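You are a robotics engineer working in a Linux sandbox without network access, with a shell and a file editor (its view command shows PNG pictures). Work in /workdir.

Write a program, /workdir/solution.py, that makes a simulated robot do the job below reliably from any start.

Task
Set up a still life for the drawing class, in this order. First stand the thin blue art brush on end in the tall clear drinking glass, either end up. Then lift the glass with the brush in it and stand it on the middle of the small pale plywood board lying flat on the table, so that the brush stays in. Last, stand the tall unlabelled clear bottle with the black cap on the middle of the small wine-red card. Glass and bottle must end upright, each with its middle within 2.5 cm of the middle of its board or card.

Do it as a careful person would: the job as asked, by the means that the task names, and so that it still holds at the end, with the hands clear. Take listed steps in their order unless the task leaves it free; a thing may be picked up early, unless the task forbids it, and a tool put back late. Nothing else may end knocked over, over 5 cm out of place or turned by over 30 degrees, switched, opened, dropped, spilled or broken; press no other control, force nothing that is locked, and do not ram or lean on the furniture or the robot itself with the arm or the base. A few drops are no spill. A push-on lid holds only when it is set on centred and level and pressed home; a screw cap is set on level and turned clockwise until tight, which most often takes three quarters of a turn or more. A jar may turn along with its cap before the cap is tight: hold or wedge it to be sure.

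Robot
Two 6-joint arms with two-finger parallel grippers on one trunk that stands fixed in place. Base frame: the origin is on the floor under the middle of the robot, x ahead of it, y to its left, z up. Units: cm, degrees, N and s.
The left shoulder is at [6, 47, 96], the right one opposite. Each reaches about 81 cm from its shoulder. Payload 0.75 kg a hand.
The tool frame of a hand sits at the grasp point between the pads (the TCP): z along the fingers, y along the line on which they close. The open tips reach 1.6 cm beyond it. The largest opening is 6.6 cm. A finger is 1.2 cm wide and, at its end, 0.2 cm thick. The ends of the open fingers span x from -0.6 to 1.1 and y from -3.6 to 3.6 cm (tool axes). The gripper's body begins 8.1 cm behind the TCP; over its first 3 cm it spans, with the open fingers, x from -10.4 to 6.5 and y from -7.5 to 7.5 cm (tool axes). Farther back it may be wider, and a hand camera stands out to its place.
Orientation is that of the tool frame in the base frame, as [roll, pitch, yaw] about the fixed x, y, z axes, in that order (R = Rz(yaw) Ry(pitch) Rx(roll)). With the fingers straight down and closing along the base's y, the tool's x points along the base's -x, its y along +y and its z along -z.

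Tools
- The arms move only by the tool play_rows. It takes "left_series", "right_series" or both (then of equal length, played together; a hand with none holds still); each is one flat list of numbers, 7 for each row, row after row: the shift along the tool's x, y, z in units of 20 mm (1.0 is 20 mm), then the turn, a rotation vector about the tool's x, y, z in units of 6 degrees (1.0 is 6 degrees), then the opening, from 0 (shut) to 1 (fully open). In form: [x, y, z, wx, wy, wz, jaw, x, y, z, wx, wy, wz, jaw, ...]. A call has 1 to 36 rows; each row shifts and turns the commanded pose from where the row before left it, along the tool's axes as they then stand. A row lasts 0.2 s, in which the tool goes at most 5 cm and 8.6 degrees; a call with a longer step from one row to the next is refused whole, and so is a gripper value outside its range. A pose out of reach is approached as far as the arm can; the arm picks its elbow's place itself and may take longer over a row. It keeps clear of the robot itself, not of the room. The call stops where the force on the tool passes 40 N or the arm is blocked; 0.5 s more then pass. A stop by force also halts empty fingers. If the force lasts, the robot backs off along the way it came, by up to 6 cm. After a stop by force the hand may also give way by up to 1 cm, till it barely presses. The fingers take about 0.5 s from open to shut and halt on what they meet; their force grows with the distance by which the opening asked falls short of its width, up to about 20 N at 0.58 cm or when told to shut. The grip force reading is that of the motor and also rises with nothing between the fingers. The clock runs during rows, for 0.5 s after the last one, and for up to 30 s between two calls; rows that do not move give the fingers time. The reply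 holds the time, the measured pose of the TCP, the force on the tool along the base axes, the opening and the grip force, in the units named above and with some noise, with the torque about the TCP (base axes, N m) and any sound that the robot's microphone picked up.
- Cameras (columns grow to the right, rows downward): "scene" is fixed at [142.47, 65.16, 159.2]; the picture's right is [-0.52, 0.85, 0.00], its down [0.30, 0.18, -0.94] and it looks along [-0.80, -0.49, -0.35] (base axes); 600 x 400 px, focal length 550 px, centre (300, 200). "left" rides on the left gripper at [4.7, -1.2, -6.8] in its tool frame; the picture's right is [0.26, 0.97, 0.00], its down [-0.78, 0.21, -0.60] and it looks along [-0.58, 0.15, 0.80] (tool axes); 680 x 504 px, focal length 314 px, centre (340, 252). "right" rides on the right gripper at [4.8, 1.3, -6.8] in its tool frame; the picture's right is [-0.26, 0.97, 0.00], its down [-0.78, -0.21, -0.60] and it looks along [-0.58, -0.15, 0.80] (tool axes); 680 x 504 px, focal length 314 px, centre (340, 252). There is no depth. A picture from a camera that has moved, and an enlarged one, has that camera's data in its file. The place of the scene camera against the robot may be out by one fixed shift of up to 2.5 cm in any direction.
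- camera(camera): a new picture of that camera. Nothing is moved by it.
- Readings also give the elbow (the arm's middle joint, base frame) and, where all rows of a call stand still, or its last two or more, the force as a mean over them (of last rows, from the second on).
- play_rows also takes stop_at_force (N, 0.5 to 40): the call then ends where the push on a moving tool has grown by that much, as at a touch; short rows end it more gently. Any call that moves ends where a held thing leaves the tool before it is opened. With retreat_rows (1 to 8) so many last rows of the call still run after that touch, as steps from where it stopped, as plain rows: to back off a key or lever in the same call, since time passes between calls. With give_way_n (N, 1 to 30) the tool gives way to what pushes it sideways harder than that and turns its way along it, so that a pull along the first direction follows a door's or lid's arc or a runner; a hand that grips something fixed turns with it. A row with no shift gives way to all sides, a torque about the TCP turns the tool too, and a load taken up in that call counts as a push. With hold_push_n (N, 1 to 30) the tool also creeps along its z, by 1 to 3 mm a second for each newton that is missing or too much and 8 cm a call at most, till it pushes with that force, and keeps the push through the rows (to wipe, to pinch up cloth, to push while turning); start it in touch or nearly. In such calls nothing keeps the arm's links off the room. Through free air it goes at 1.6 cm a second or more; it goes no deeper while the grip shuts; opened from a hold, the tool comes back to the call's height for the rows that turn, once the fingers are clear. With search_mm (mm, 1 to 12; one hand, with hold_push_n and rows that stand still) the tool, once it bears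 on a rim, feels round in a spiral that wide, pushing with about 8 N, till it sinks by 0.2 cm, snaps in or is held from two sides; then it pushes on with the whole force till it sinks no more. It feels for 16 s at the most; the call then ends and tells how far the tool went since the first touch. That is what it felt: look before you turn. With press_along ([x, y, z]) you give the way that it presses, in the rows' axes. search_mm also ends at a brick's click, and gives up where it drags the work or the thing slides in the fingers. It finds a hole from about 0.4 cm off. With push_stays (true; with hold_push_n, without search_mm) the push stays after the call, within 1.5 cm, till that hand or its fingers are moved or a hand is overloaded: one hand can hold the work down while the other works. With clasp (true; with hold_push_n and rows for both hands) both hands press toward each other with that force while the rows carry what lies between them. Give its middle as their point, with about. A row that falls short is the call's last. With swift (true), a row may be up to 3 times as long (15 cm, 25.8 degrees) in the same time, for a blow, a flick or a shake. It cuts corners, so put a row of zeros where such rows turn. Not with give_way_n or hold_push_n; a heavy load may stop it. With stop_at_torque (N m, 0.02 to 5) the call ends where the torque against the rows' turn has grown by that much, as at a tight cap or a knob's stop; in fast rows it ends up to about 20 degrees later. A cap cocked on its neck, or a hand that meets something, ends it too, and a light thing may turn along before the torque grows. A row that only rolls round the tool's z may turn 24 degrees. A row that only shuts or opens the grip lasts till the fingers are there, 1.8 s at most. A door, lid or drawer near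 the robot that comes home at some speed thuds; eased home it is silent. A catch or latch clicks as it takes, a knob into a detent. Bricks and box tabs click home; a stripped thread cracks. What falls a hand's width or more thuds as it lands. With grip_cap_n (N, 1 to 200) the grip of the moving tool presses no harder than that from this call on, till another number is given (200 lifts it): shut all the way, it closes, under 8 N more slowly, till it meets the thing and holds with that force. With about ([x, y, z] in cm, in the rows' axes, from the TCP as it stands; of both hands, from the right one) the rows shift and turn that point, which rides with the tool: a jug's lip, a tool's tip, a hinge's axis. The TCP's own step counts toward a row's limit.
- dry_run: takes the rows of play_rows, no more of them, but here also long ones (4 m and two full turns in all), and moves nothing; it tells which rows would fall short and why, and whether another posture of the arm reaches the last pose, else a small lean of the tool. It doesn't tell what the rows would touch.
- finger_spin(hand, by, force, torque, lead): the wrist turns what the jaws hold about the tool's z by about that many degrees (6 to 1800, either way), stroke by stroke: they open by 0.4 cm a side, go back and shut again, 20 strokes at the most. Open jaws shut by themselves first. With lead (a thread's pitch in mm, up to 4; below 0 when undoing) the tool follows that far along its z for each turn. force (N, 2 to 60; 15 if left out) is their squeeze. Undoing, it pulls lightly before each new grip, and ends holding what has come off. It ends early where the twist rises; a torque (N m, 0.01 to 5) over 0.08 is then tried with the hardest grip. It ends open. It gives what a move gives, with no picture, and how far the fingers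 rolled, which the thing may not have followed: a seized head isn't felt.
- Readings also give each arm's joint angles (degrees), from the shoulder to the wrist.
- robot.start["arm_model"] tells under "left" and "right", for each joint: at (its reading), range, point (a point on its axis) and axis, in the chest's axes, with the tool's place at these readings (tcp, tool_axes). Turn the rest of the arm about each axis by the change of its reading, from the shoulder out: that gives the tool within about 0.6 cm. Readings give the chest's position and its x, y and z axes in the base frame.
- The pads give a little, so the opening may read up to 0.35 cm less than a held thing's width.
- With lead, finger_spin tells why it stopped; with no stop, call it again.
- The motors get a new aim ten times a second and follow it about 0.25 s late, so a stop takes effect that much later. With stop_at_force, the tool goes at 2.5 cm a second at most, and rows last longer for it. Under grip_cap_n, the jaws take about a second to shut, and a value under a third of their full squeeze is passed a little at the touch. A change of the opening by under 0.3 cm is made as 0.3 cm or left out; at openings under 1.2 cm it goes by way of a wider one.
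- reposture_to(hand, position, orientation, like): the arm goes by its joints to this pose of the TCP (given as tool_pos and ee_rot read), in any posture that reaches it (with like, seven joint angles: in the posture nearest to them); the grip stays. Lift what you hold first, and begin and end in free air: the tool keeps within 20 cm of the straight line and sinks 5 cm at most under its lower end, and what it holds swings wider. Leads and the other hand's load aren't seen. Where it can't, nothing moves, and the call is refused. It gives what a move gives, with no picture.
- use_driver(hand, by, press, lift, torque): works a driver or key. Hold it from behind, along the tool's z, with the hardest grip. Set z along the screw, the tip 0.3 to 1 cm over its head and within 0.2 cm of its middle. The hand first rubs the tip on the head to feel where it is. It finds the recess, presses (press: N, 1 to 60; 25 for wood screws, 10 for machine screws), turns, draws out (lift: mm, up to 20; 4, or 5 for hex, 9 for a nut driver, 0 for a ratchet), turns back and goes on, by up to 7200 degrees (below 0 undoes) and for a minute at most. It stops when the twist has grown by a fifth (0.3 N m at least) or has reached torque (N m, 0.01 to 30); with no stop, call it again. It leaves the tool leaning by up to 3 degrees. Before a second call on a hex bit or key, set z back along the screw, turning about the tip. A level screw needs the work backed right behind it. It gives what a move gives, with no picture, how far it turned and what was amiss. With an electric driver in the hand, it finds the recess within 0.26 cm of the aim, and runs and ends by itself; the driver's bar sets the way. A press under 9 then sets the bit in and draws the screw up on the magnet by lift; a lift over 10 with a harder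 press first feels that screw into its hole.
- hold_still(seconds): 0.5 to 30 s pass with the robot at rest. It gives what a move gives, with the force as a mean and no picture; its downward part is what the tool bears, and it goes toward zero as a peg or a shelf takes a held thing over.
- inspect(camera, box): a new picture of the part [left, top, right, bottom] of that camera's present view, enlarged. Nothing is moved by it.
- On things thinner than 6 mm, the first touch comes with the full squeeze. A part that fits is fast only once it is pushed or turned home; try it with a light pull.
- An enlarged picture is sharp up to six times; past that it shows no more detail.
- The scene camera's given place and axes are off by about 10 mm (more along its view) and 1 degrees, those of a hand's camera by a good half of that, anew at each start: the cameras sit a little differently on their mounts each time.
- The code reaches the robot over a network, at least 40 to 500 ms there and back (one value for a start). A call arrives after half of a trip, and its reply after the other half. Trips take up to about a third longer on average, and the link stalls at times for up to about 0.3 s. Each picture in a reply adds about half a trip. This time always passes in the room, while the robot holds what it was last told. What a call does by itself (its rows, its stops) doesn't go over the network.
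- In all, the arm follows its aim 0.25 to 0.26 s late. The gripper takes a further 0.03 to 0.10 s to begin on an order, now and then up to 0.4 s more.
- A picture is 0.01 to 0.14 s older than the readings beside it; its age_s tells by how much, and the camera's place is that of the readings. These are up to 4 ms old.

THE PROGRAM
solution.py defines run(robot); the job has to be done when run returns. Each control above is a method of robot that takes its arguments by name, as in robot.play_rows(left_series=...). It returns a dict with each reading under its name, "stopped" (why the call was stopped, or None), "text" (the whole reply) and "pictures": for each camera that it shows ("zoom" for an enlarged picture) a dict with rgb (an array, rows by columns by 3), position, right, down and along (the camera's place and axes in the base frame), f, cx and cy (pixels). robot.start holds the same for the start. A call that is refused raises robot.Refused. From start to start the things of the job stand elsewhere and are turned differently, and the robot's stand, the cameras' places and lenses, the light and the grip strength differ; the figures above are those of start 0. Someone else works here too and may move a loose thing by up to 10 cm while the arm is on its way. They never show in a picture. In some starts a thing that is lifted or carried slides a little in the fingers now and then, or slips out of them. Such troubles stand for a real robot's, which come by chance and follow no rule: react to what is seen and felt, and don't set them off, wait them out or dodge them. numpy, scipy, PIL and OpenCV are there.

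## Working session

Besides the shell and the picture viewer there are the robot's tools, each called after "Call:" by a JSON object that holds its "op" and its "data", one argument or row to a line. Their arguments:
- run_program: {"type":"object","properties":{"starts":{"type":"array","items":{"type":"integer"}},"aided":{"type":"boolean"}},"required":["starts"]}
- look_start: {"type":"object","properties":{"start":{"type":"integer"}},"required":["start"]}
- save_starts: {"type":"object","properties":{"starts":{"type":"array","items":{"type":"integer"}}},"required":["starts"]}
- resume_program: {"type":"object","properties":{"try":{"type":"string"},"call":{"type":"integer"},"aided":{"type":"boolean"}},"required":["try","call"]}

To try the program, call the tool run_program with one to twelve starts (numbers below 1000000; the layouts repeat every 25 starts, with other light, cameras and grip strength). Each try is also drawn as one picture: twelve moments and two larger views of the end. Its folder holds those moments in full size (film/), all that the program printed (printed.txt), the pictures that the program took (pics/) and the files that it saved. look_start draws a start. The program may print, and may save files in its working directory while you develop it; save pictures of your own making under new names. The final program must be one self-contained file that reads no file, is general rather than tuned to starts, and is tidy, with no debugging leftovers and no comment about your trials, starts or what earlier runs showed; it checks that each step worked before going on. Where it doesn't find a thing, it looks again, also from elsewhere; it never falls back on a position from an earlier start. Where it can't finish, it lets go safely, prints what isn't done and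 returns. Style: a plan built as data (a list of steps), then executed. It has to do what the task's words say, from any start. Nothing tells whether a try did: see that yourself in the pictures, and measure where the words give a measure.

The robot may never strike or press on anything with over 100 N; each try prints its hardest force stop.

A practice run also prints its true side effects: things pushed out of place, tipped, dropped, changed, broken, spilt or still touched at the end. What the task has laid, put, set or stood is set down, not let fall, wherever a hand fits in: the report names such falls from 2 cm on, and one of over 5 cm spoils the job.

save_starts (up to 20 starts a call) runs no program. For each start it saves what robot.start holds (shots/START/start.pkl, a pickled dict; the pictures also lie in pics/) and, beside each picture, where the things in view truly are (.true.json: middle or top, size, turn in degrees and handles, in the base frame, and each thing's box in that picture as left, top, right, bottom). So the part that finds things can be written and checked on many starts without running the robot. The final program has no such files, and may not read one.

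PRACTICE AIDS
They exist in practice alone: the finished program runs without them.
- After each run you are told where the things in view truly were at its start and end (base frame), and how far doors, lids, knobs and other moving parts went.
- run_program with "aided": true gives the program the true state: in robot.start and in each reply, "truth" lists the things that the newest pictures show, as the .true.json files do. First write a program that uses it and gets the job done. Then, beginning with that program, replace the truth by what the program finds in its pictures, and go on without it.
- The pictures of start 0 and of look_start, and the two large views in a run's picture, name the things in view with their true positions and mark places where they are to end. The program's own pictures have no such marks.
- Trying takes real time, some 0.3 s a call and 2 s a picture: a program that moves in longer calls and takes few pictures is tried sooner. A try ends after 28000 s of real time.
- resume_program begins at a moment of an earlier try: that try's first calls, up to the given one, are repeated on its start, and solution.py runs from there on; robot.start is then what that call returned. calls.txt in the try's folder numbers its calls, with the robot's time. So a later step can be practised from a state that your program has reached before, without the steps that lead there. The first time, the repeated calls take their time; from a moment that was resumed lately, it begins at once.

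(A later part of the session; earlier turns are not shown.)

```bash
def take_standing(cell, arm, thing, heading):
    grip = SIDE_GRIPS[thing]
    cell.travel(arm, arm.solve(*side_pose(cell.poses[thing][0] - grip.below * UP, heading, *STATIONS[0])))
    point, axes, error = close_in(cell, arm, thing, heading)
    arm.set_jaw(0)
    if not grip.widths[0] < arm.width < grip.widths[1]:
        raise Trouble(f"the fingers missed the {thing.name}")
    arm.held, arm.taken_at = thing, arm.pose
    arm.hold = compose(invert(arm.pose), (point + grip.below * UP, np.eye(3)))


def release_standing(cell, arm, farthest):
    """Lower the held thing until it stands, open the fingers and draw them straight back."""
    thing, bias = arm.held, arm.bias
    arm.touch_down(*arm.pose, farthest)
    place = compose(arm.pose, arm.hold)[0]
    arm.set_jaw(OPENING)
    arm.held = None
    cell.poses[thing] = np.r_[place[:2], cell.rest(place) + thing.height], np.eye(3)
    back_off(arm)


def back_off(arm):
    pos, axes = arm.pose
    for back, up in ((3.0, 0.3), STATIONS[1]):
        arm.glide(pos - back * along(bearing(axes[:, 2])) + up * UP, axes, speed=0.25)


def stand_on(thing, target, cell):
    """Carry the glass or the bottle low over the table, line it up by the other hand's camera and set it down."""
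    cell.find([thing, target])
    arm, take, put = plan_move(cell, thing, target)
    rest, height = cell.poses[thing][0][2] - thing.height, carry_height(cell, thing, target)
    take_standing(cell, arm, thing, take)
    pos, axes = arm.taken_at
    level, axes = pos[2] + height - rest, spin((put - take) * UP) @ axes
    arm.glide(np.r_[pos[:2], level], arm.axes, speed=0.2, within=0.3)
    middle = cell.poses[target][0]
    points = np.array([middle + 7 * along(way) for way in range(0, 360, 60)] + [middle + (CLEAR + thing.height) * UP] * 3)
    coming = arm.hull(arm.solve(np.r_[middle[:2], level], axes))[0]
    watcher = cell.other(arm)
    views = cell.watch(watcher, target, points, 38, 48, coming)
    if next(views, None) is None:
        raise cell.lose(target)
    offset = np.zeros(3)
    for _ in range(6):
        middle = cell.poses[target][0]
        goal = np.r_[middle[:2], level] + offset, axes
        path = carry_way(cell, arm, thing, arm.pose, goal)
        if path is None:
            raise Trouble(f"the {thing.name} can't be brought to the {target.name}")
        arm.follow(path, 0.3)
        arm.glide(*goal, speed=0.2, within=0.4)
        expected = np.r_[(arm.pos - offset)[:2], height + thing.height]
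        for view in chain([cell.anchor(watcher.look(), target)], views):
            sighting = view and search(view, thing, expected, 4, lean=12)
            if sighting or apart(middle, cell.poses[target][0]) > 0:
                break
        else:
            raise Trouble(f"can't see the {thing.name} over the {target.name}")
        if apart(middle, cell.poses[target][0]) > 0:
            continue
        foot = sighting.pos - thing.height * sighting.axes[:, 2]
        offset = (arm.pos - foot) * [1, 1, 0]
        if apart(foot, middle) < 0.7:
            break
    else:
        raise Trouble(f"the {thing.name} won't line up with the {target.name}")
    release_standing(cell, arm, CLEAR + 3)


def stands_on(thing, target, cell):
    """Look whether the thing stands upright well within the allowed distance of the target's middle."""
    cell.find([thing, target])
    middle = cell.poses[target][0]
    if apart(cell.poses[thing][0], middle) > 7:
        return False
    points = np.array([middle + 7 * along(way) for way in range(0, 360, 90)] + [middle + thing.height * UP] * 3)
    for view in cell.watch(cell.nearest_arms(middle)[0], target, points, 34, 48):
        middle = cell.poses[target][0]
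        sighting = search(view, thing, middle + thing.height * UP, 5)
        if sighting:
            foot = sighting.pos - thing.height * sighting.axes[:, 2]
            cell.poses[thing] = np.r_[foot[:2], middle[2] + thing.height], np.eye(3)
            return apart(foot, middle) < 1.8
    cell.lose(thing)
    return False
E
cat > src/7_plan.py <<'E'


# ---------------------------------------------------------------- the plan

@dataclass(frozen=True)
class Step:
    aim: str
    do: callable
    holds: callable


PLAN = [
    Step("stand the brush in the glass", put_brush_in_glass, brush_is_in_glass),
    Step("stand the glass on the board", partial(stand_on, GLASS, BOARD), partial(stands_on, GLASS, BOARD)),
    Step("stand the bottle on the card", partial(stand_on, BOTTLE, CARD), partial(stands_on, BOTTLE, CARD)),
]


def run(robot):
    cell = Cell(robot)
    cell.find([GLASS, BOARD, CARD, BOTTLE, BRUSH])
    for step in PLAN:
        step.do(cell)
        print(step.aim, step.holds(cell))
    for arm in cell.arms.values():
        cell.park(arm)
E
sed -i 's/import islice, product/import chain, islice, product/' src/1_head.py
cat > devwrap.py <<'E'


# ---- development logging
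import pickle, time, traceback
from dataclasses import replace
LOG, TXT, CLOCK = [], [], [0.0]
np.set_printoptions(precision=2, suppress=True, linewidth=200)
def say(*a): TXT.append(f'{CLOCK[0]:5.0f} ' + ' '.join(str(x) for x in a))
def _wrap(owner, name, after=None, before=None):
    f = owner[name] if isinstance(owner, dict) else getattr(owner, name)
    def g(*a, **k):
        if before: before(*a, **k)
        r = f(*a, **k)
        if after: after(r, *a, **k)
        return r
    owner.__setitem__(name, g) if isinstance(owner, dict) else setattr(owner, name, g)
_vinit = View.__init__
def _vi(self, picture, pose=None, fingers=()):
    _vinit(self, picture, pose, fingers); self.k = sum(e[0] == 'view' for e in LOG); LOG.append(('view', picture, pose, fingers, TRUTH[0]))
View.__init__ = _vi
TRUTH = [None]
SHORT = {'art brush': 'brush', 'tall glass': 'glass', 'drawing ink bottle': 'bottle', 'rough plywood blank': 'board', 'book cover board': 'card'}
def _truth(name):
    for t in TRUTH[0] or []:
        if SHORT.get(t['name']) == name: return f"true {np.array(t['centre']).round(1)}"
    return ''
_search = search
def search(view, thing, near=None, *a, **k):
    r = _search(view, replace(thing, enough=-9), near, *a, **k); ok = r is not None and r.score > thing.enough - (0 if near is None else 0.2)
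    LOG.append(('search', view.k, (view.eye, view.axes), thing.name, near, a, k, r and (r.pos, r.axes, r.score)))
    say(f'  v{view.k} {thing.name}', 'wide' if near is None else 'near', r and f'{r.score:.2f} {r.pos} lean {np.degrees(r.axes[:2, 2]).round(1)} place {r.place.round(1)}', '' if ok else 'NO', _truth(thing.name))
    return r if ok else None
def _pb(r, views, places, axes):
    LOG.append(('pick', [v.k for v in views], [(v.eye, v.axes) for v in views], 'brush', (r.pos, r.axes, r.score)))
    say(f'  v{[v.k for v in views]} brush {r.score:.2f} ends', brush_points((r.pos, r.axes))[[0, -1]].round(1).tolist(), _truth('brush'))
_wrap(globals(), 'pick_brush_pose', _pb)
_wrap(globals(), 'plan_brush_grip', lambda r, c: say('brush grip', r[0].side, r[1]))
_wrap(globals(), 'plan_move', lambda r, c, t, g: say('move', t.name, r[0].side, round(r[1]), round(r[2])))
_wrap(Arm, 'set_jaw', lambda r, s, w: say(s.side, 'jaw', w, '->', s.width, s.pos))
_wrap(Arm, 'follow', lambda r, s, path, speed=1, free=True: say(f'    {s.side[0]} to', s.forward(path[-1])[0], 'off', s.pos - s.forward(path[-1])[0], '' if free else 'touch', f'w{s.width}' if s.held else ''))
_tinit = Trouble.__init__
def _ti(self, *a): _tinit(self, *a); say('TROUBLE', *a)
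Trouble.__init__ = _ti
class _Robot:
    def __init__(s, r): s.r = r; s.start = r.start; s.Refused = r.Refused; s.n = 0
    def __getattr__(s, n):
        def f(**k):
            r = getattr(s.r, n)(**k); s.n += 1
            if 'clock' in r: CLOCK[0] = r['clock']
            if r.get('truth') and r.get('pictures'): TRUTH[0] = r['truth']
            if r.get('stopped'): say('STOP call', s.n, r['stopped'], '|', r['text'][:300].replace('\n', ' '))
            elif 'sound' in r.get('text', '') or 'heard' in r.get('text', ''): say('SOUND call', s.n, r['text'][-200:].replace('\n', ' '))
            return r
        return f
_run = run
def run(robot):
    try: _run(_Robot(robot))
    except Exception: say(traceback.format_exc()); print('CRASH', traceback.format_exc()[-300:])
    finally:
        open('log.txt', 'w').write('\n'.join(TXT) + '\n'); pickle.dump(LOG, open('log.pkl', 'wb'))
E
cat > build.sh <<'E'
#!/bin/bash
cd /workdir; cat src/*.py > solution.py; [ "$1" = final ] || cat devwrap.py >> solution.py; python3 -m py_compile solution.py
E
chmod +x build.sh; ./build.sh; wc -l solution.py
```

```text
1277 solution.py
```

```bash
cd /workdir && ls && cat build.sh && cat devwrap.py && cat src/1_head.py src/2_see.py
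```

```text
__pycache__
base.py
build.sh
calib.pkl
calib1.py
calib2.py
collect.py
data.py
dev.py
devwrap.py
fing.py
fing2.py
kin.py
mont.py
pics
runs
shots
show1.py
show2.py
showlog.py
solution.py
src
start0
summ.py
t1.py
t2.py
t3.py
t4.py
v
#!/bin/bash
cd /workdir; cat src/*.py > solution.py; [ "$1" = final ] || cat devwrap.py >> solution.py; python3 -m py_compile solution.py


# ---- development logging
import pickle, time, traceback
from dataclasses import replace
LOG, TXT, CLOCK = [], [], [0.0]
np.set_printoptions(precision=2, suppress=True, linewidth=200)
def say(*a): TXT.append(f'{CLOCK[0]:5.0f} ' + ' '.join(str(x) for x in a))
def _wrap(owner, name, after=None, before=None):
    f = owner[name] if isinstance(owner, dict) else getattr(owner, name)
    def g(*a, **k):
        if before: before(*a, **k)
        r = f(*a, **k)
        if after: after(r, *a, **k)
        return r
    owner.__setitem__(name, g) if isinstance(owner, dict) else setattr(owner, name, g)
_vinit = View.__init__
def _vi(self, picture, pose=None, fingers=()):
    _vinit(self, picture, pose, fingers); self.k = sum(e[0] == 'view' for e in LOG); LOG.append(('view', picture, pose, fingers, TRUTH[0]))
View.__init__ = _vi
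TRUTH = [None]
SHORT = {'art brush': 'brush', 'tall glass': 'glass', 'drawing ink bottle': 'bottle', 'rough plywood blank': 'board', 'book cover board': 'card'}
def _truth(name):
    for t in TRUTH[0] or []:
        if SHORT.get(t['name']) == name: return f"true {np.array(t['centre']).round(1)}"
    return ''
_search = search
def search(view, thing, near=None, *a, **k):
    r = _search(view, replace(thing, enough=-9), near, *a, **k); ok = r is not None and r.score > thing.enough - (0 if near is None else 0.2)
    LOG.append(('search', view.k, (view.eye, view.axes), thing.name, near, a, k, r and (r.pos, r.axes, r.score)))
    say(f'  v{view.k} {thing.name}', 'wide' if near is None else 'near', r and f'{r.score:.2f} {r.pos} lean {np.degrees(r.axes[:2, 2]).round(1)} place {r.place.round(1)}', '' if ok else 'NO', _truth(thing.name))
    return r if ok else None
def _pb(r, views, places, axes):
    LOG.append(('pick', [v.k for v in views], [(v.eye, v.axes) for v in views], 'brush', (r.pos, r.axes, r.score)))
    say(f'  v{[v.k for v in views]} brush {r.score:.2f} ends', brush_points((r.pos, r.axes))[[0, -1]].round(1).tolist(), _truth('brush'))
_wrap(globals(), 'pick_brush_pose', _pb)
_wrap(globals(), 'plan_brush_grip', lambda r, c: say('brush grip', r[0].side, r[1]))
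_wrap(globals(), 'plan_move', lambda r, c, t, g: say('move', t.name, r[0].side, round(r[1]), round(r[2])))
_wrap(Arm, 'set_jaw', lambda r, s, w: say(s.side, 'jaw', w, '->', s.width, s.pos))
_wrap(Arm, 'follow', lambda r, s, path, speed=1, free=True: say(f'    {s.side[0]} to', s.forward(path[-1])[0], 'off', s.pos - s.forward(path[-1])[0], '' if free else 'touch', f'w{s.width}' if s.held else ''))
_tinit = Trouble.__init__
def _ti(self, *a): _tinit(self, *a); say('TROUBLE', *a)
Trouble.__init__ = _ti
class _Robot:
    def __init__(s, r): s.r = r; s.start = r.start; s.Refused = r.Refused; s.n = 0
    def __getattr__(s, n):
        def f(**k):
            r = getattr(s.r, n)(**k); s.n += 1
            if 'clock' in r: CLOCK[0] = r['clock']
            if r.get('truth') and r.get('pictures'): TRUTH[0] = r['truth']
            if r.get('stopped'): say('STOP call', s.n, r['stopped'], '|', r['text'][:300].replace('\n', ' '))
            elif 'sound' in r.get('text', '') or 'heard' in r.get('text', ''): say('SOUND call', s.n, r['text'][-200:].replace('\n', ' '))
            return r
        return f
_run = run
def run(robot):
    try: _run(_Robot(robot))
    except Exception: say(traceback.format_exc()); print('CRASH', traceback.format_exc()[-300:])
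    finally:
        open('log.txt', 'w').write('\n'.join(TXT) + '\n'); pickle.dump(LOG, open('log.pkl', 'wb'))
"""Set up a still life: brush into the glass, glass onto the board, bottle onto the card.

The arms' readings are off by about a centimetre and a few degrees, so every fine move is steered
by pictures: a hand that grips watches the thing against its own fingertips, and the other hand
watches whatever is being put in or set down.  Units are cm and degrees, in the base frame.
"""
from copy import copy
from dataclasses import dataclass
from functools import partial
from itertools import chain, islice, product

import cv2
import numpy as np
from scipy.ndimage import map_coordinates
from scipy.optimize import least_squares
from scipy.spatial import KDTree
from scipy.spatial.transform import Rotation

TABLE = 90.0                                # height of the table top
WORK_AREA = ((36.0, 80.0), (-60.0, 54.0))   # x and y range in which things are looked for
OPENING = 6.6                               # of the jaws, at most
UP = np.array([0.0, 0.0, 1.0])


class Trouble(Exception):
    """A step went wrong in a way that another attempt may put right."""


# ---------------------------------------------------------------- geometry

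def unit(v):
    return v / np.linalg.norm(v, axis=-1, keepdims=True)


def turn(axes, *angles):
    """Matrix of successive turns about the moving axes; the angles may be arrays."""
    return Rotation.from_euler(axes, np.stack(np.broadcast_arrays(*angles), -1), degrees=True).as_matrix()


def spin(vector):
    return Rotation.from_rotvec(vector, degrees=True).as_matrix()


def swing(start, end):
    """The smallest rotation that takes one unit vector to another."""
    normal = np.cross(start, end)
    size = np.linalg.norm(normal)
    return spin(normal / max(size, 1e-9) * np.degrees(np.arctan2(size, start @ end)))


def along(heading):
    return np.array([np.cos(np.radians(heading)), np.sin(np.radians(heading)), 0.0])


def bearing(v):
    return np.degrees(np.arctan2(v[1], v[0]))


def apart(a, b):
    """Distance over the table."""
    return float(np.hypot(a[0] - b[0], a[1] - b[1]))


def side_grip(heading, pitch):
    """Tool axes with level jaws and the camera on top, the fingers pitched below the horizontal."""
    return turn("ZYZ", heading, 90.0 + pitch, 180.0)


def lattice(*ranges):
    return np.array(list(product(*ranges)), float)




def spread(reach, step):
    """Steps to either side of zero."""
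    return np.arange(-int(reach / step), int(reach / step) + 1) * step


def compose(outer, inner):
    """A pose is a place and axes; the inner one is given in the outer one's frame."""
    return outer[0] + outer[1] @ inner[0], outer[1] @ inner[1]


def invert(pose):
    return -pose[1].T @ pose[0], pose[1].T


def shifted(pose, shift):
    return pose[0] + shift, pose[1]


# ---------------------------------------------------------------- pictures

def ramp(value, none, full):
    return np.clip((value - none) / (full - none), 0, 1)


def sample(image, pixels):
    return map_coordinates(image, [pixels[..., 1], pixels[..., 0]], order=1, cval=np.nan)


def finger_corners(width):
    """For each finger, its outline from the root's outer edge round the tip to the root's inner edge."""
    corners = np.array([[1.93, 2.48, -4], [0.74, 0.2, 1.6], [0.74, 0, 1.6], [-0.24, 0, 1.6], [-2.16, 0.5, -4]])
    return np.array([(corners + [0, width / 2, 0]) * [1, side, 1] for side in (1, -1)])


class Camera:
    """A pinhole at a given place with given axes (right, down, along)."""

    def __init__(self, picture, pose=None):
        self.eye, self.axes = pose or self.pose_of(picture)
        self.focal, self.centre = picture["f"], np.array([picture["cx"], picture["cy"]]) - 0.5

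    @staticmethod
    def pose_of(picture):
        axes = np.transpose([picture[key] for key in ("right", "down", "along")])
        return np.array(picture["position"], float), Rotation.from_matrix(axes).as_matrix()

    def project(self, points):
        local = (points - self.eye) @ self.axes
        return self.centre + self.focal * local[..., :2] / np.maximum(local[..., 2:], 1e-3)


class View(Camera):
    """A picture turned into maps of how much each pixel looks like each material."""

    def __init__(self, picture, pose=None, fingers=()):
        super().__init__(picture, pose)
        colour = np.log(np.asarray(picture["rgb"], np.float32) + 12)
        self.hidden = np.zeros(colour.shape[:2], np.uint8)
        for corners in fingers:
            outline = self.project(corners)
            outline[[0, -1]] += 3 * (outline[[0, -1]] - outline[[1, -2]])
            cv2.fillPoly(self.hidden, [outline.astype(np.int32)], 1)
        self.hidden = cv2.dilate(self.hidden, np.ones((5, 5), np.uint8)) > 0
        red, green, blue = np.moveaxis(colour - self.table_colour(colour), -1, 0)
        grey = (red + green + blue) / 3
        self.maps = {
            "shade": -grey / 0.2,
            "black": -grey / 0.7 * ramp(np.ptp([red - 0.06, green, blue - 0.04], axis=0), 0.35, 0.15),
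            "wood": ramp(red - blue, 0.04, 0.26) * ramp(green - blue, 0.0, 0.08) * ramp(red, -0.6, -0.3),
            "wine": ramp(red - green, 0.12, 0.26) * ramp(blue - green, 0.0, 0.09),
            "blue": ramp(blue - (red + green) / 2, 0.05, 0.3) * ramp(green - red, -0.06, 0.0)}
        self.blurred = {}

    def table_colour(self, colour):
        """The table's top gives the white balance and the brightness."""
        pixels = self.project(lattice(np.arange(*WORK_AREA[0]), np.arange(*WORK_AREA[1]), [TABLE])).astype(int)
        column, row = pixels[np.all((pixels >= 0) & (pixels < colour.shape[1::-1]), axis=1)].T
        found = colour[row, column][~self.hidden[row, column]]
        found = found[(found[:, 1] > found[:, 0] - 0.02) & (found[:, 1] > 4.7)]
        return np.median(found, axis=0) if len(found) > 20 else np.log([218.0, 232.0, 222.0])

    def anchored(self, sighting, place):
        """This view with its camera turned and shifted so that the sighted thing stands upright at a place."""
        view = copy(self)
        view.eye, view.axes = self.eye + place - sighting.place, sighting.level @ self.axes
        return view

    def tint(self, name, blur):
        blur = 1.3 ** round(np.log(blur) / np.log(1.3))
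        if (name, blur) not in self.blurred:
            self.blurred[name, blur] = np.where(self.hidden, np.nan, cv2.GaussianBlur(self.maps[name], (0, 0), blur))
        return self.blurred[name, blur]


def fit_lens(picture, brightest, mount, width):
    """A hand camera's real pose in the tool frame, from the dark fingertips, and the share of them that fits."""
    corners = finger_corners(width)
    shares = [(0, np.linspace(0.45, 0.95, 10)), (2, np.linspace(0.2, 0.8, 5)), (3, np.linspace(0.05, 0.6, 10))]
    starts, ends, share = (np.concatenate(parts, axis=1) for parts in zip(*[
        (corners[:, [k] * len(t)], corners[:, [k + 1] * len(t)], t[None, :, None]) for k, t in shares]))
    points = (starts + share * (ends - starts)).reshape(-1, 3)

    def lens(change):
        return mount[0] + change[:3], spin(change[3:]) @ mount[1]

    def marks(change):
        return Camera(picture, lens(change)).project(points)

    nominal = Camera(picture, mount)
    normals = (unit(nominal.project(ends) - nominal.project(starts))[..., ::-1]
               * [[[-1, 1]], [[1, -1]]]).reshape(-1, 2)
    image = cv2.GaussianBlur(brightest, (0, 0), 0.8)

    def step(pixels, gap):
        return np.nan_to_num(sample(image, pixels + gap * normals) - sample(image, pixels - gap * normals))

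    span = np.arange(-1.6, 1.61, 0.1)
    shifts = lattice(span, span, span[::4])
    pixels = nominal.project(points - shifts[:, None])
    change = np.r_[shifts[np.clip(step(pixels, 5), -40, 80).mean(axis=1).argmax()], 0, 0, 0]
    for reach in (10, 5, 2.5):
        offered = marks(change) + np.arange(-reach, reach + 0.1, 0.25)[:, None, None] * normals
        steps = step(offered, 0.8)
        found, clear = offered[steps.argmax(axis=0), np.arange(len(points))], steps.max(axis=0) > 15
        change = least_squares(lambda c: np.r_[((marks(c) - found) * normals).sum(axis=1) * clear, c / 1.2],
                               change, loss="soft_l1").x
    fitting = clear & (np.abs(((marks(change) - found) * normals).sum(axis=1)) < 1)
    return lens(change), fitting.mean()


# ---------------------------------------------------------------- the things and their outlines

@dataclass(frozen=True)
class Stroke:
    """Marks along a part of a thing's outline, in the thing's frame, and how they show."""
    points: np.ndarray
    heart: tuple            # a point inside this part
    tint: str
    kind: str               # a "line", an "edge" with the tint inside, or a "faint" mark of either sort
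    breadth: float = 0.0    # of a line
    trust: float = 1.0
    leads: bool = False     # searched for first


def arc(radius, height, start, end, count):
    return radius * np.array([along(angle) for angle in np.linspace(start, end, count)]) + height * UP


def flanks(eye, top, bottom, count):
    """Both sides of a round wall between two (radius, height), as seen from the eye."""
    grazing = np.degrees(np.arccos(min(top[0] / np.hypot(*eye[:2]), 1)))
    return [np.linspace(*(radius * along(bearing(eye) + side * grazing) + height * UP
                          for radius, height in (top, bottom)), count) for side in (1, -1)]


def glass_outline(eye):
    """From the middle of the rim."""
    near = bearing(eye)
    return [Stroke(arc(3.04, 0, near - 85, near + 85, 16), (0, 0, 0), "shade", "line", 0.25, leads=True),
            Stroke(arc(3.04, 0, near + 95, near + 265, 16), (0, 0, 0), "shade", "lip", 0.17, leads=True),
            Stroke(arc(2.5, -13.8, near + 90, near + 270, 6), (0, 0, -13.8), "shade", "faint", 0.2, 0.3),
            *(Stroke(wall, (0, 0, -7), "shade", "faint", 0.15, 0.5)
              for wall in flanks(eye, (3.05, -1), (2.8, -12.5), 10))]


def bottle_outline(eye):
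    """From the middle of the cap; the ink gives the lean."""
    near = bearing(eye)
    return [Stroke(arc(1.52, 0.74, near + 100, near + 260, 8), (0, 0, 0), "black", "edge", leads=True),
            Stroke(arc(1.55, 0.75, near - 60, near + 60, 6), (0, 0, -3), "black", "edge", trust=0.7, leads=True),
            Stroke(arc(1.58, -1.25, near - 75, near + 75, 8), (0, 0, 0), "black", "edge", trust=0.7, leads=True),
            *(Stroke(side, (0, 0, 0), "black", "edge", leads=True)
              for side in flanks(eye, (1.57, 0.6), (1.57, -0.6), 6)),
            Stroke(arc(2.8, -19.5, near + 20, near + 340, 18), (0, 0, -19.5), "black", "edge", trust=0.5)]


def slab_outline(size, tint):
    """From the middle of the top; a side that faces the eye adds to the outline."""
    def outline(eye):
        corners = np.array([[1, 1, 0], [-1, 1, 0], [-1, -1, 0], [1, -1, 0], [1, 1, 0]]) * size / 2
        edges = [np.linspace(a + 0.1 * (b - a), b + 0.1 * (a - b), 8) for a, b in zip(corners, corners[1:])]
        facing = [(eye - edge.mean(axis=0)) @ edge.mean(axis=0) > 0 for edge in edges]
        return [Stroke(edge - size[2] * UP * faces, (0, 0, 0), tint, "edge", leads=True)
                for edge, faces in zip(edges, facing)]
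    return outline


def brush_outline(eye):
    """From the middle of the blue handle, x toward the bristles."""
    axis = np.array([1.0, 0.0, 0.0])
    across = unit(np.cross(axis, eye)) * np.linspace(-0.06, 0.06, 3)[:, None]
    return [Stroke(np.linspace(-7.3, 7.8, 16)[:, None] * axis, (0, 0, 0), "blue", "line", 0.7, leads=True),
            Stroke(np.linspace(11.8, 13.3, 5)[:, None] * axis, (0, 0, 0), "wood", "line", 0.6, 0.5),
            *(Stroke(end * axis + across, (0, 0, 0), "blue", "edge", trust=0.6) for end in (-8.35, 8.35))]


@dataclass(frozen=True)
class Thing:
    name: str
    outline: callable
    height: float           # of the outline's origin above what the thing rests on
    grain: float            # step of the search
    enough: float           # the score from which it counts as seen
    yaws: range = None      # none for a round thing


BRUSH_ENDS = (-8.35, 14.15)         # along its x
GLASS_FLOOR = 13.6                  # below the rim, inside
BOARD_SIZE, CARD_SIZE = np.array([16.0, 13.0, 1.8]), np.array([11.0, 13.0, 0.3])
BRUSH = Thing("brush", brush_outline, 0.45, 0.9, 0.68, range(0, 360, 8))
GLASS = Thing("glass", glass_outline, 15.0, 0.3, 0.76)
BOTTLE = Thing("bottle", bottle_outline, 22.3, 0.4, 0.6)
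BOARD = Thing("board", slab_outline(BOARD_SIZE, "wood"), BOARD_SIZE[2], 1.5, 0.7, range(0, 180, 12))
CARD = Thing("card", slab_outline(CARD_SIZE, "wine"), CARD_SIZE[2], 1.5, 0.7, range(0, 180, 12))


@dataclass(frozen=True)
class Sighting:
    """A thing's pose as one camera has it, that camera's errors included."""
    pos: np.ndarray
    axes: np.ndarray
    eye: np.ndarray
    score: float

    @property
    def level(self):
        """The turn about the camera that stands the thing upright."""
        return swing(self.axes[:, 2], UP)

    @property
    def place(self):
        return self.eye + self.level @ (self.pos - self.eye)


def respond(view, stroke, pos, axes, grain, shifts=np.zeros(1)):
    """How plainly each mark shows, for one pose or many, when shifted outward by these pixels."""
    def project(points):
        return view.project(pos[..., None, :] + points @ np.swapaxes(axes, -1, -2))

    pixels = project(stroke.points)
    normals = unit(np.gradient(pixels, axis=-2) + 1e-9)[..., ::-1] * [1, -1]
    normals *= np.copysign(1, ((pixels - project(np.array([stroke.heart]))) * normals).sum(axis=-1, keepdims=True))
    scale = view.focal / np.median(np.linalg.norm(pos + axes @ stroke.points.mean(axis=0) - view.eye, axis=-1))
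    blur = max(0.6, 0.4 * scale * max(grain, 0.6 * stroke.breadth))
    gap = max(1.0 + blur, scale * (grain + stroke.breadth))
    image = view.tint(stroke.tint, blur)

    def read(side):
        return sample(image, pixels[..., None, :] + (shifts + side * gap)[:, None] * normals[..., None, :])

    inner, outer = read(-1), read(1)
    if stroke.kind == "edge":
        return pixels, normals, (inner - outer) * 1.6
    middle = read(0)
    if stroke.kind == "line":
        return pixels, normals, (middle - np.maximum(inner, outer)) * 1.6
    if stroke.kind == "lip":
        return pixels, normals, middle - inner
    return pixels, normals, np.maximum(np.abs(inner - outer), np.abs(2 * middle - inner - outer)) * 2


def rate(view, strokes, pos, axes, grain, shifts=np.zeros(1), unseen=0.25):
    """The share of an outline that shows, for one pose or many; what is hidden counts for little."""
    parts = {}
    for stroke in strokes:
        shown = np.fmax.reduce(respond(view, stroke, pos, axes, grain, shifts)[2], axis=-1)
        parts.setdefault(stroke.leads, []).append(np.nan_to_num(np.sqrt(np.clip(shown, 0, 1)), nan=unseen))
    return np.prod([np.concatenate(part, axis=-1).mean(axis=-1) for part in parts.values()], axis=0) ** (1 / len(parts))


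def settle(views, thing, pose, grain, expected=None, leeway=(1, 1, 1, 2.5, 2.5, 5), pivot=None):
    """Draw an outline from a first pose onto what the views show.

    The leeway tells how far the thing may be shifted and turned from the expected pose.  It leans
    about the pivot: about the camera, as a rule, since a thing that seems to lean is due to that.
    """
    origin, upright = expected or pose
    lever = origin - (views[0].eye if pivot is None else pivot)

    def swept(change):
        return origin + np.cross(np.radians([change[3], change[4], 0]), lever)

    def posed(change):
        return swept(change) + change[:3], spin(change[3:]) @ upright

    def misfit(change):
        pos, axes = posed(change)
        offsets = np.concatenate([((view.project(pos + points @ axes.T) - found) * normals).sum(axis=1) * weight
                                  for view, points, found, normals, weight in matches])
        return np.r_[offsets / (1 + (3 * offsets / span) ** 2) ** 0.3, 2 * change / leeway]

    change = np.r_[0, 0, 0, Rotation.from_matrix(pose[1] @ upright.T).as_rotvec(degrees=True)]
    change[:3] = pose[0] - swept(change)
    for reach in np.geomspace(2 * grain, 0.2, 4):
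        pos, axes = posed(change)
        matches = []
        for view in views:
            span = max(1.5, reach * view.focal / np.linalg.norm(pos - view.eye))
            shifts = np.linspace(-span, span, 41)
            for stroke in thing.outline((view.eye - pos) @ axes):
                pixels, normals, shown = respond(view, stroke, pos, axes, 0.1 * reach, shifts)
                shown = np.nan_to_num(shown)
                best = (shown * (1 - 0.3 * (shifts / span) ** 2)).argmax(axis=1)
                weight = stroke.trust * ramp(shown.max(axis=1), 0.15, 0.7) * (best % 40 > 0)
                matches.append((view, stroke.points, pixels + shifts[best, None] * normals, normals, weight))
        change = least_squares(misfit, change, x_scale=leeway, max_nfev=12, ftol=1e-3).x
    pos, axes = posed(change)
    doubt = 0.02 * np.sum(np.maximum(np.abs(change / leeway) - 2, 0) ** 2)
    return Sighting(pos, axes, views[0].eye, min(standing_out(view, thing, pos, axes) for view in views) - doubt)


def standing_out(view, thing, pos, axes):
    """How well an outline shows, less a share of how well it would by chance right beside that place."""
    strokes = thing.outline((view.eye - pos) @ axes)
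    leading = [stroke for stroke in strokes if stroke.leads]
    near, aside = np.linspace(-1, 1, 3), max(5.0, 0.7 * view.focal / np.linalg.norm(pos - view.eye))
    chance = np.mean([rate(view, leading, pos, axes, 0.1, near + shift, 0.0) for shift in (-aside, aside)])
    return float(rate(view, strokes, pos, axes, 0.1, near) - 0.5 * chance)


def search(view, thing, near=None, within=4.0, lean=6):
    """The best match for a thing near a place, or anywhere on the table; None if there is no good one."""
    grain, is_round = thing.grain, thing.yaws is None
    if near is None:
        height, rises = TABLE + thing.height, [-2, 0, 2]
        spans = [np.arange(*span, grain) for span in WORK_AREA]
    else:
        grain *= np.clip(np.linalg.norm(view.eye - near) / 36, 0.55, 1)
        height, rises = near[2], spread(min(within, 2.6), 1.3 * grain)
        spans = [middle + spread(within, grain) for middle in near[:2]]
    places = lattice(*spans, height + np.array(rises if is_round else [0]))
    places = places[np.all(np.abs(view.project(places) - view.centre) < view.centre + 20, axis=1)]
    if not len(places):
        return None
    if is_round:
        axes = turn("Z", bearing((view.eye - places).T))
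        eye = np.median(np.einsum("ni,nij->nj", view.eye - places, axes), axis=0)
    else:
        axes = np.tile(turn("Z", np.array(thing.yaws)), (len(places), 1, 1))
        places, eye = np.repeat(places, len(thing.yaws), axis=0), 40 * UP
    scores = rate(view, [stroke for stroke in thing.outline(eye) if stroke.leads], places, axes, grain)
    pixels, beside = view.project(places), 2 * grain * view.focal / np.linalg.norm(places - view.eye, axis=1)
    leans = spin(lattice(*[spread(lean * is_round, 1)] * 2, [0]))
    sightings = []
    for _ in range(20 if near is None else 8):
        best = scores.argmax()
        place, upright = places[best], axes[best]
        scores[(axes[:, :, 0] @ upright[:, 0] > 0.9) & (np.linalg.norm(pixels - pixels[best], axis=1) < beside)] = -1
        fits = rate(view, thing.outline((view.eye - place) @ upright), np.tile(place, (len(leans), 1)),
                    leans @ upright, grain)
        sightings.append(settle([view], thing, (place, leans[fits.argmax()] @ upright), grain,
                                (np.r_[place[:2], height], upright), (5, 5, 1, 0.4 * lean, 0.4 * lean, 15)))
    best = max(sightings, key=lambda sighting: sighting.score)
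    return best if best.score > thing.enough - (0 if near is None else 0.2) else None


def pick_brush_pose(views, places, axes):
    """Of many poses of the brush off the table, the one that shows best in all views, drawn onto them."""
    scores = sum(rate(view, BRUSH.outline((view.eye - places[0]) @ axes[0]), places, axes, 0.5) for view in views)
    return max((settle(views, BRUSH, (places[k], axes[k]), 0.5, leeway=(1.5, 1.5, 1.5, 5, 5, 5), pivot=places[k])
                for k in np.argsort(scores)[-30::6]), key=lambda sighting: sighting.score)
```

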